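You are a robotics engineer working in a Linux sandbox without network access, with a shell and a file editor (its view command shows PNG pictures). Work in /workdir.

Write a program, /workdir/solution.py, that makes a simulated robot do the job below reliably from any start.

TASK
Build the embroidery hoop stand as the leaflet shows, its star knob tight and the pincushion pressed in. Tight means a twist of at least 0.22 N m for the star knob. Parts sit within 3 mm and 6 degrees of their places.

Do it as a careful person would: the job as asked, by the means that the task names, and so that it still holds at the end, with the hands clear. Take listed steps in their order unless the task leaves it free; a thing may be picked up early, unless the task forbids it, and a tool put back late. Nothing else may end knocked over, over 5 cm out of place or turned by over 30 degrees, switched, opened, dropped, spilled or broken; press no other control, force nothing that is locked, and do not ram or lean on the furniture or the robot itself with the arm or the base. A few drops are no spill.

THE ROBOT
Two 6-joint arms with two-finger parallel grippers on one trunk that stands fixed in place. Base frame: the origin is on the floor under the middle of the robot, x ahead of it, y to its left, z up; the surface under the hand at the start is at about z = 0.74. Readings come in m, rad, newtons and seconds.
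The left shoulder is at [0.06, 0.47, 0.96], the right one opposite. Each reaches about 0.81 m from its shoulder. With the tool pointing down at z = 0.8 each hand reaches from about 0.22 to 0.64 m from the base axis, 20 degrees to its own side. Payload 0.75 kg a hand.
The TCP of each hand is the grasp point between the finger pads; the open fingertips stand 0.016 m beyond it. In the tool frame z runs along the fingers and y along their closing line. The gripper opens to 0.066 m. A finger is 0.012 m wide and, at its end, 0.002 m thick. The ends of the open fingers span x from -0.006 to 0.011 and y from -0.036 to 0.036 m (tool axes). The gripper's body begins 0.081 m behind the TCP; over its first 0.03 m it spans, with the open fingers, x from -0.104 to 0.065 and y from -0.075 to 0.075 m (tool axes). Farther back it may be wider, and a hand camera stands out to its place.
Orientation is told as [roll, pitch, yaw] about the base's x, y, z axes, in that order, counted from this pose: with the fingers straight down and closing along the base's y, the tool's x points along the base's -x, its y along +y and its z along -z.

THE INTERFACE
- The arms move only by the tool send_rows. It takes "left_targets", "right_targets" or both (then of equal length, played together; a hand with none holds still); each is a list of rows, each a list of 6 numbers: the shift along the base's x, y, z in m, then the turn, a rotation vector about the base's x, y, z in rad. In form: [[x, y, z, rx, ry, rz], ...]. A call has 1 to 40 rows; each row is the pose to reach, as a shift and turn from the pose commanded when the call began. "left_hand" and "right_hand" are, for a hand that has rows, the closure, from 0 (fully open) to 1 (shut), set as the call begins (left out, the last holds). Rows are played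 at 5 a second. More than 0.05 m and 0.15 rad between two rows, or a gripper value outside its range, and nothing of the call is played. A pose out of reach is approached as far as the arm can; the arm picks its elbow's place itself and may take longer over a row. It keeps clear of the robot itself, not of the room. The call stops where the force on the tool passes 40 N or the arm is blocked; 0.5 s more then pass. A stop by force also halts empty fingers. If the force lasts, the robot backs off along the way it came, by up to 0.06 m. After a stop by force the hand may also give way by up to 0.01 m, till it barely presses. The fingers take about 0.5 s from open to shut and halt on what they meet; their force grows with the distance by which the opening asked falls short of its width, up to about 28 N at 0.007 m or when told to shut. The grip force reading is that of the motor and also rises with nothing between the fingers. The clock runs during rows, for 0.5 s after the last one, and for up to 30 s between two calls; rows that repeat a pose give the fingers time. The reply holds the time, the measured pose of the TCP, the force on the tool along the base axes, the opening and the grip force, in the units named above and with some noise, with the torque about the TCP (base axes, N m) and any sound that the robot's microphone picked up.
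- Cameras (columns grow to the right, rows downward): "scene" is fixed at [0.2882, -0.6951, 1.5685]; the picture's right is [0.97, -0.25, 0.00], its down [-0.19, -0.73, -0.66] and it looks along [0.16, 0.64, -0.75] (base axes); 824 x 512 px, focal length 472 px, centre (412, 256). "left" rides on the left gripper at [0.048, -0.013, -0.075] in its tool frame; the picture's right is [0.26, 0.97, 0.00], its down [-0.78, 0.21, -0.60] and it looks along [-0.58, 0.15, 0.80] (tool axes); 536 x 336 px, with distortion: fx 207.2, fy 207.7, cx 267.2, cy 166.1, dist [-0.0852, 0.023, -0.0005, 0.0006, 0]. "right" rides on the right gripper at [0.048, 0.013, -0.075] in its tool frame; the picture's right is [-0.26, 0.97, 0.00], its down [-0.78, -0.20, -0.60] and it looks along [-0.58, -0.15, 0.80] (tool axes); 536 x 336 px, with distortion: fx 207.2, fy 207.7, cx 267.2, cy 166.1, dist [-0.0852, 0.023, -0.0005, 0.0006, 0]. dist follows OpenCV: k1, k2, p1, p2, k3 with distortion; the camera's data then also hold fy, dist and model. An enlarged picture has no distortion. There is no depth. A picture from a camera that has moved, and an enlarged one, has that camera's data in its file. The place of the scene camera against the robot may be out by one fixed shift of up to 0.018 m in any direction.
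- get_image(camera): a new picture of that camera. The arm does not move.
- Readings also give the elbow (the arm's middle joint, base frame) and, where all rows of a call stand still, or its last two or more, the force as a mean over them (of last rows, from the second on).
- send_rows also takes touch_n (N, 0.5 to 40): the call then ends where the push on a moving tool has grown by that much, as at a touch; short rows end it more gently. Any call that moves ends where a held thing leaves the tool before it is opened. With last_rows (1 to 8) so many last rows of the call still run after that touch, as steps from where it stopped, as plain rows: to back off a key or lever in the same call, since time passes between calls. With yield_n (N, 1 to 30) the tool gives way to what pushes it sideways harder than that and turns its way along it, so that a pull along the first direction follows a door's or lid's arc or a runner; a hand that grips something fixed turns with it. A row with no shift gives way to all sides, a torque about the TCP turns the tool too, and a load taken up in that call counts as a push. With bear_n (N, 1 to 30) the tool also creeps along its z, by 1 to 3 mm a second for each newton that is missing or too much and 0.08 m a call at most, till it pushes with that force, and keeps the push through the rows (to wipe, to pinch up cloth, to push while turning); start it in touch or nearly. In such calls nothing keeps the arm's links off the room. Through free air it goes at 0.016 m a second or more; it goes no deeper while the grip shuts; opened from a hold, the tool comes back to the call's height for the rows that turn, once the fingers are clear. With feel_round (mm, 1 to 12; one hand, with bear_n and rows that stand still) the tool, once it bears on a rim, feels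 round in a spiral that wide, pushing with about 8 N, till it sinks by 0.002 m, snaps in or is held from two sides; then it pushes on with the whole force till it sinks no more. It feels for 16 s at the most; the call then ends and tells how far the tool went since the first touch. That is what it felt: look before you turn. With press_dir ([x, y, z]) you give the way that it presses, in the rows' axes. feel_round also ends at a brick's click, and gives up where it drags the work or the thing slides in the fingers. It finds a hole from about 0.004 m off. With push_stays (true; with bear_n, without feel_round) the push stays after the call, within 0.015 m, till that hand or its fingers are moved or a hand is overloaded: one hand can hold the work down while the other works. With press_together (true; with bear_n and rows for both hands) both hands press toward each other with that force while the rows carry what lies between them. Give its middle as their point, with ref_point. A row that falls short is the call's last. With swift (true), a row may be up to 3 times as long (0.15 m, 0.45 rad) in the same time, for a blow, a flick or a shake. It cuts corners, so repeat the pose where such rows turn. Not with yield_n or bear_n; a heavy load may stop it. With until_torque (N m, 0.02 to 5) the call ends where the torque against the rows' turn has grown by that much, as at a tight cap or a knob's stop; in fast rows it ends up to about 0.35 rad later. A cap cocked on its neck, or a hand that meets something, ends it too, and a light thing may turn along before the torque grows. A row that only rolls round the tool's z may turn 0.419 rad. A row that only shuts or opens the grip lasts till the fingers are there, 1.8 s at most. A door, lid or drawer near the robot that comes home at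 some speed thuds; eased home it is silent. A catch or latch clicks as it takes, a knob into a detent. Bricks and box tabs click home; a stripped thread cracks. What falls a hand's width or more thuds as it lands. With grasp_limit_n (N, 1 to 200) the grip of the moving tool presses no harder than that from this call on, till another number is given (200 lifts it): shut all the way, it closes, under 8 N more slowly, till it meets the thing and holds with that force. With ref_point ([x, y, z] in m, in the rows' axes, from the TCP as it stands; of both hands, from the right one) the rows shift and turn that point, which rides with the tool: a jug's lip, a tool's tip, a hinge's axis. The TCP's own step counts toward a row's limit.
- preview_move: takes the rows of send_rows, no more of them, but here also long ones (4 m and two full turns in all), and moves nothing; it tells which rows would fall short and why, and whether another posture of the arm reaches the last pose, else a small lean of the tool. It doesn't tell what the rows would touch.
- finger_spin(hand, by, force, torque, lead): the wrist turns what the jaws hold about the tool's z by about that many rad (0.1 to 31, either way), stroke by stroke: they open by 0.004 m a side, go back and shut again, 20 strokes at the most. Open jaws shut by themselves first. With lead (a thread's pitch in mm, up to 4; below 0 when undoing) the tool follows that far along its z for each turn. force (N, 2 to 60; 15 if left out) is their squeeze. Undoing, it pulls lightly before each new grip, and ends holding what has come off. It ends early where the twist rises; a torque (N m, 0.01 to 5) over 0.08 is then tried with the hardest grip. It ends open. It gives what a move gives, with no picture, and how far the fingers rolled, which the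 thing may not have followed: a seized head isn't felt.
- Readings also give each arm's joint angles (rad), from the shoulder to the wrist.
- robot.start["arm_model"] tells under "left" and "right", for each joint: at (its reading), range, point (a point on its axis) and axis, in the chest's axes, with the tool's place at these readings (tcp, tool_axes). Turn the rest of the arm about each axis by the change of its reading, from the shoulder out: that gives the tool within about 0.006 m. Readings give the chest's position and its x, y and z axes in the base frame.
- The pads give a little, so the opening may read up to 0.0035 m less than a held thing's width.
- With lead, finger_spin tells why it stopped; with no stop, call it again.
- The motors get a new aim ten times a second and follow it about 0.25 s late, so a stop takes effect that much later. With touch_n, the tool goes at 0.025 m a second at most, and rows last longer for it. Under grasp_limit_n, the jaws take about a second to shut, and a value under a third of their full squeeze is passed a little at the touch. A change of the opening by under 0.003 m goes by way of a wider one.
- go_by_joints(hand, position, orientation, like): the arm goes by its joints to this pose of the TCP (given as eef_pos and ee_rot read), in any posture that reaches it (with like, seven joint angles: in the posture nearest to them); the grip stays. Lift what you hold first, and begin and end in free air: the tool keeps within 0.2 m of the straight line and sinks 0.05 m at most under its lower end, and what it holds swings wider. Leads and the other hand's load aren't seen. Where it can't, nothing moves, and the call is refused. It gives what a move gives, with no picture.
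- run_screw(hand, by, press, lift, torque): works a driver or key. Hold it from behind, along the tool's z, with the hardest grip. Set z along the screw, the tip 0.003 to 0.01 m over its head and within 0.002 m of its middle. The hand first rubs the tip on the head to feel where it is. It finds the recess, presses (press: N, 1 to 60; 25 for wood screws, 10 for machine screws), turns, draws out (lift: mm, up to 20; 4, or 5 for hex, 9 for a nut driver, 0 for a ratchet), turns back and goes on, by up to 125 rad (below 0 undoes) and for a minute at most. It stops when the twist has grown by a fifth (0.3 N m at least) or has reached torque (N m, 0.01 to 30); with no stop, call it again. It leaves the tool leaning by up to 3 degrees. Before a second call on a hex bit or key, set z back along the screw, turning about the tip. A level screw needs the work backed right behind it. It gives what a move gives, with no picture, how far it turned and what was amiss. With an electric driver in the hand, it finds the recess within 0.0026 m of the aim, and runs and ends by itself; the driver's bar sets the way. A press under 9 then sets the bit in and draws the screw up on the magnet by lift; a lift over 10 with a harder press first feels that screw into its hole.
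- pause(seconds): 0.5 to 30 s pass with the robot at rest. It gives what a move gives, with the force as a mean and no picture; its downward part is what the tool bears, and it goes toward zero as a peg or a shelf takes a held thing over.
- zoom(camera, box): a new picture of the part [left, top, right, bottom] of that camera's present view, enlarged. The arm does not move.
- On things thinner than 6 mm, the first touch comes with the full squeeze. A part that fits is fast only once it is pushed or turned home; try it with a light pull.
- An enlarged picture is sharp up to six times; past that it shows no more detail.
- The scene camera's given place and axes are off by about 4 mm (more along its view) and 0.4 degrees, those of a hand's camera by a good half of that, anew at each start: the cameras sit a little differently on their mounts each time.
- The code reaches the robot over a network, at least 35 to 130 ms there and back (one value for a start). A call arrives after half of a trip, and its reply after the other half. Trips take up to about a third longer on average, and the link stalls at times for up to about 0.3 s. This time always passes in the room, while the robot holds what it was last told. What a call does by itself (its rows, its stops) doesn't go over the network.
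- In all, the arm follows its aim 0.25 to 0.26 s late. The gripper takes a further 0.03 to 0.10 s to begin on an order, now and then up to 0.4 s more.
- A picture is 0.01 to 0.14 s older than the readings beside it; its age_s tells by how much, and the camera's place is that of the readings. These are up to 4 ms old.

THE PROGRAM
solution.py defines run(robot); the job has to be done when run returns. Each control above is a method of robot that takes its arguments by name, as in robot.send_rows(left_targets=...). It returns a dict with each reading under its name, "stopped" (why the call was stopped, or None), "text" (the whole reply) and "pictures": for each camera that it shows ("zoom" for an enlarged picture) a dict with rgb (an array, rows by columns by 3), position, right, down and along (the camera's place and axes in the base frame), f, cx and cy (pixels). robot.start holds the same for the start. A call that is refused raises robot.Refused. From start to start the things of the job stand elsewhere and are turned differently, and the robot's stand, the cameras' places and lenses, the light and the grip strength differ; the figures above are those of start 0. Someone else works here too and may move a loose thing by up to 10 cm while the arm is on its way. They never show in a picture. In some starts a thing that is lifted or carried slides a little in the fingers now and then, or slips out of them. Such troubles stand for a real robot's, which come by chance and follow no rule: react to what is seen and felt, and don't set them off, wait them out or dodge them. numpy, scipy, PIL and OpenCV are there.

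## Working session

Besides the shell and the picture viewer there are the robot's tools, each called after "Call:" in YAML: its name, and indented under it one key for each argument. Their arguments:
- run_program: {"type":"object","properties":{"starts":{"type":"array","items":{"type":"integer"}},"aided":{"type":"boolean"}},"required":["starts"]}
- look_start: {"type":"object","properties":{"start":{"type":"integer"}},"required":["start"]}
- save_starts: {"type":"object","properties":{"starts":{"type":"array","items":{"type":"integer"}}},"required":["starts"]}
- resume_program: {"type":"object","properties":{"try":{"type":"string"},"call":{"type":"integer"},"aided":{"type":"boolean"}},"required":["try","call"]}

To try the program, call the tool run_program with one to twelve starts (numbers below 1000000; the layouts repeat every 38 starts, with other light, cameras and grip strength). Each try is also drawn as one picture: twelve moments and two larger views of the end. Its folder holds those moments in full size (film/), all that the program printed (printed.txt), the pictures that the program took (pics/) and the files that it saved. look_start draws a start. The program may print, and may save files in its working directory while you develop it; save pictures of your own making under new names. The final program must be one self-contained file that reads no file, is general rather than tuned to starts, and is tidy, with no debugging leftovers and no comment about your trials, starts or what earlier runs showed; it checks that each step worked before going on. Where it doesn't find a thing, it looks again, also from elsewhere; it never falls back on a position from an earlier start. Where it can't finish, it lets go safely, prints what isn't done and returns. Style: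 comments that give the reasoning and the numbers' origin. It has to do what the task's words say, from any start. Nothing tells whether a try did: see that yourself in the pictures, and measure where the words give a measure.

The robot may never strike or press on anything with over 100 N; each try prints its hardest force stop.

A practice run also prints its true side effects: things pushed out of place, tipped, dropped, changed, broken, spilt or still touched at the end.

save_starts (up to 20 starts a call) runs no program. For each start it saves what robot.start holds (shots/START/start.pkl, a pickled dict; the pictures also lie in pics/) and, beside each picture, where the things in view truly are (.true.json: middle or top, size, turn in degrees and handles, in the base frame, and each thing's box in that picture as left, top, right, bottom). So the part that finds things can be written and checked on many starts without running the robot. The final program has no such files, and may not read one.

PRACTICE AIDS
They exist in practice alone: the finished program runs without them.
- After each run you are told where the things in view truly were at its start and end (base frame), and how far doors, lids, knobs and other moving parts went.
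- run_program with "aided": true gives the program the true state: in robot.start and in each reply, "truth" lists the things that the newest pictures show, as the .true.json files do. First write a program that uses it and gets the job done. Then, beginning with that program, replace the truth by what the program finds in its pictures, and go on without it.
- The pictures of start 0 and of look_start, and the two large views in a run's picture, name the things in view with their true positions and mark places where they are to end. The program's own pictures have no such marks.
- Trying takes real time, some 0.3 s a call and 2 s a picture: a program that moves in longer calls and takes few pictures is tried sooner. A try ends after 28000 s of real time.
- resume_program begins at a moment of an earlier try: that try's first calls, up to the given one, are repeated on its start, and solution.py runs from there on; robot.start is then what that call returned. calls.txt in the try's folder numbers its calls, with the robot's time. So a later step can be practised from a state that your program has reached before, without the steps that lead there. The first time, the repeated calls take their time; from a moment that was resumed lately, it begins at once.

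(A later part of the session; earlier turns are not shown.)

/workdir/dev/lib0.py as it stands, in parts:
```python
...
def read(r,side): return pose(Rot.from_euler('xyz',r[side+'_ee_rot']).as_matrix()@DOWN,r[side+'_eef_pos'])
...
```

```bash
cd /workdir; cmp solution.py runs/044_start98614/solution.py && echo "identical to the tried program"; python -c "import ast;ast.parse(open('solution.py').read());import solution;print(solution.run)"; grep -n "^import\|^from" solution.py; grep -n -i "truth\|\bopen(\|imread\|imwrite\|pickle\|np\.load\|np\.save\|debug\|TODO" solution.py; grep -n "print(" solution.py; sed -n 1,25p solution.py
```

```text
identical to the tried program
<function run at 0x7f1023ec0cc0>
1:import collections
2:import contextlib
3:import functools
4:import itertools
6:import cv2
7:import numpy as np
8:from scipy.spatial import ConvexHull
9:from scipy.spatial.distance import cdist
10:from scipy.spatial.transform import Rotation
2694:                print(f"The knob withstands {means.max():.2f} N m.")
2851:                print(f"Trouble at the step '{step}': {error}.")
2872:        print("The stand is built.")
2874:        print(f"Giving up: {error}. Not done: {', '.join(builder.undone)}.")
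import collections
import contextlib
import functools
import itertools

import cv2
import numpy as np
from scipy.spatial import ConvexHull
from scipy.spatial.distance import cdist
from scipy.spatial.transform import Rotation

MM = 1e-3
DEG = np.pi / 180
TABLE_Z = 0.74  # given with the robot
EX, EY, EZ = np.eye(3)


# ---------------------------------------------------------------- poses

def turn(vector):
    return cv2.Rodrigues(np.asarray(vector, float))[0]


def turn_of(R):
    return Rotation.from_matrix(R).as_rotvec()
```

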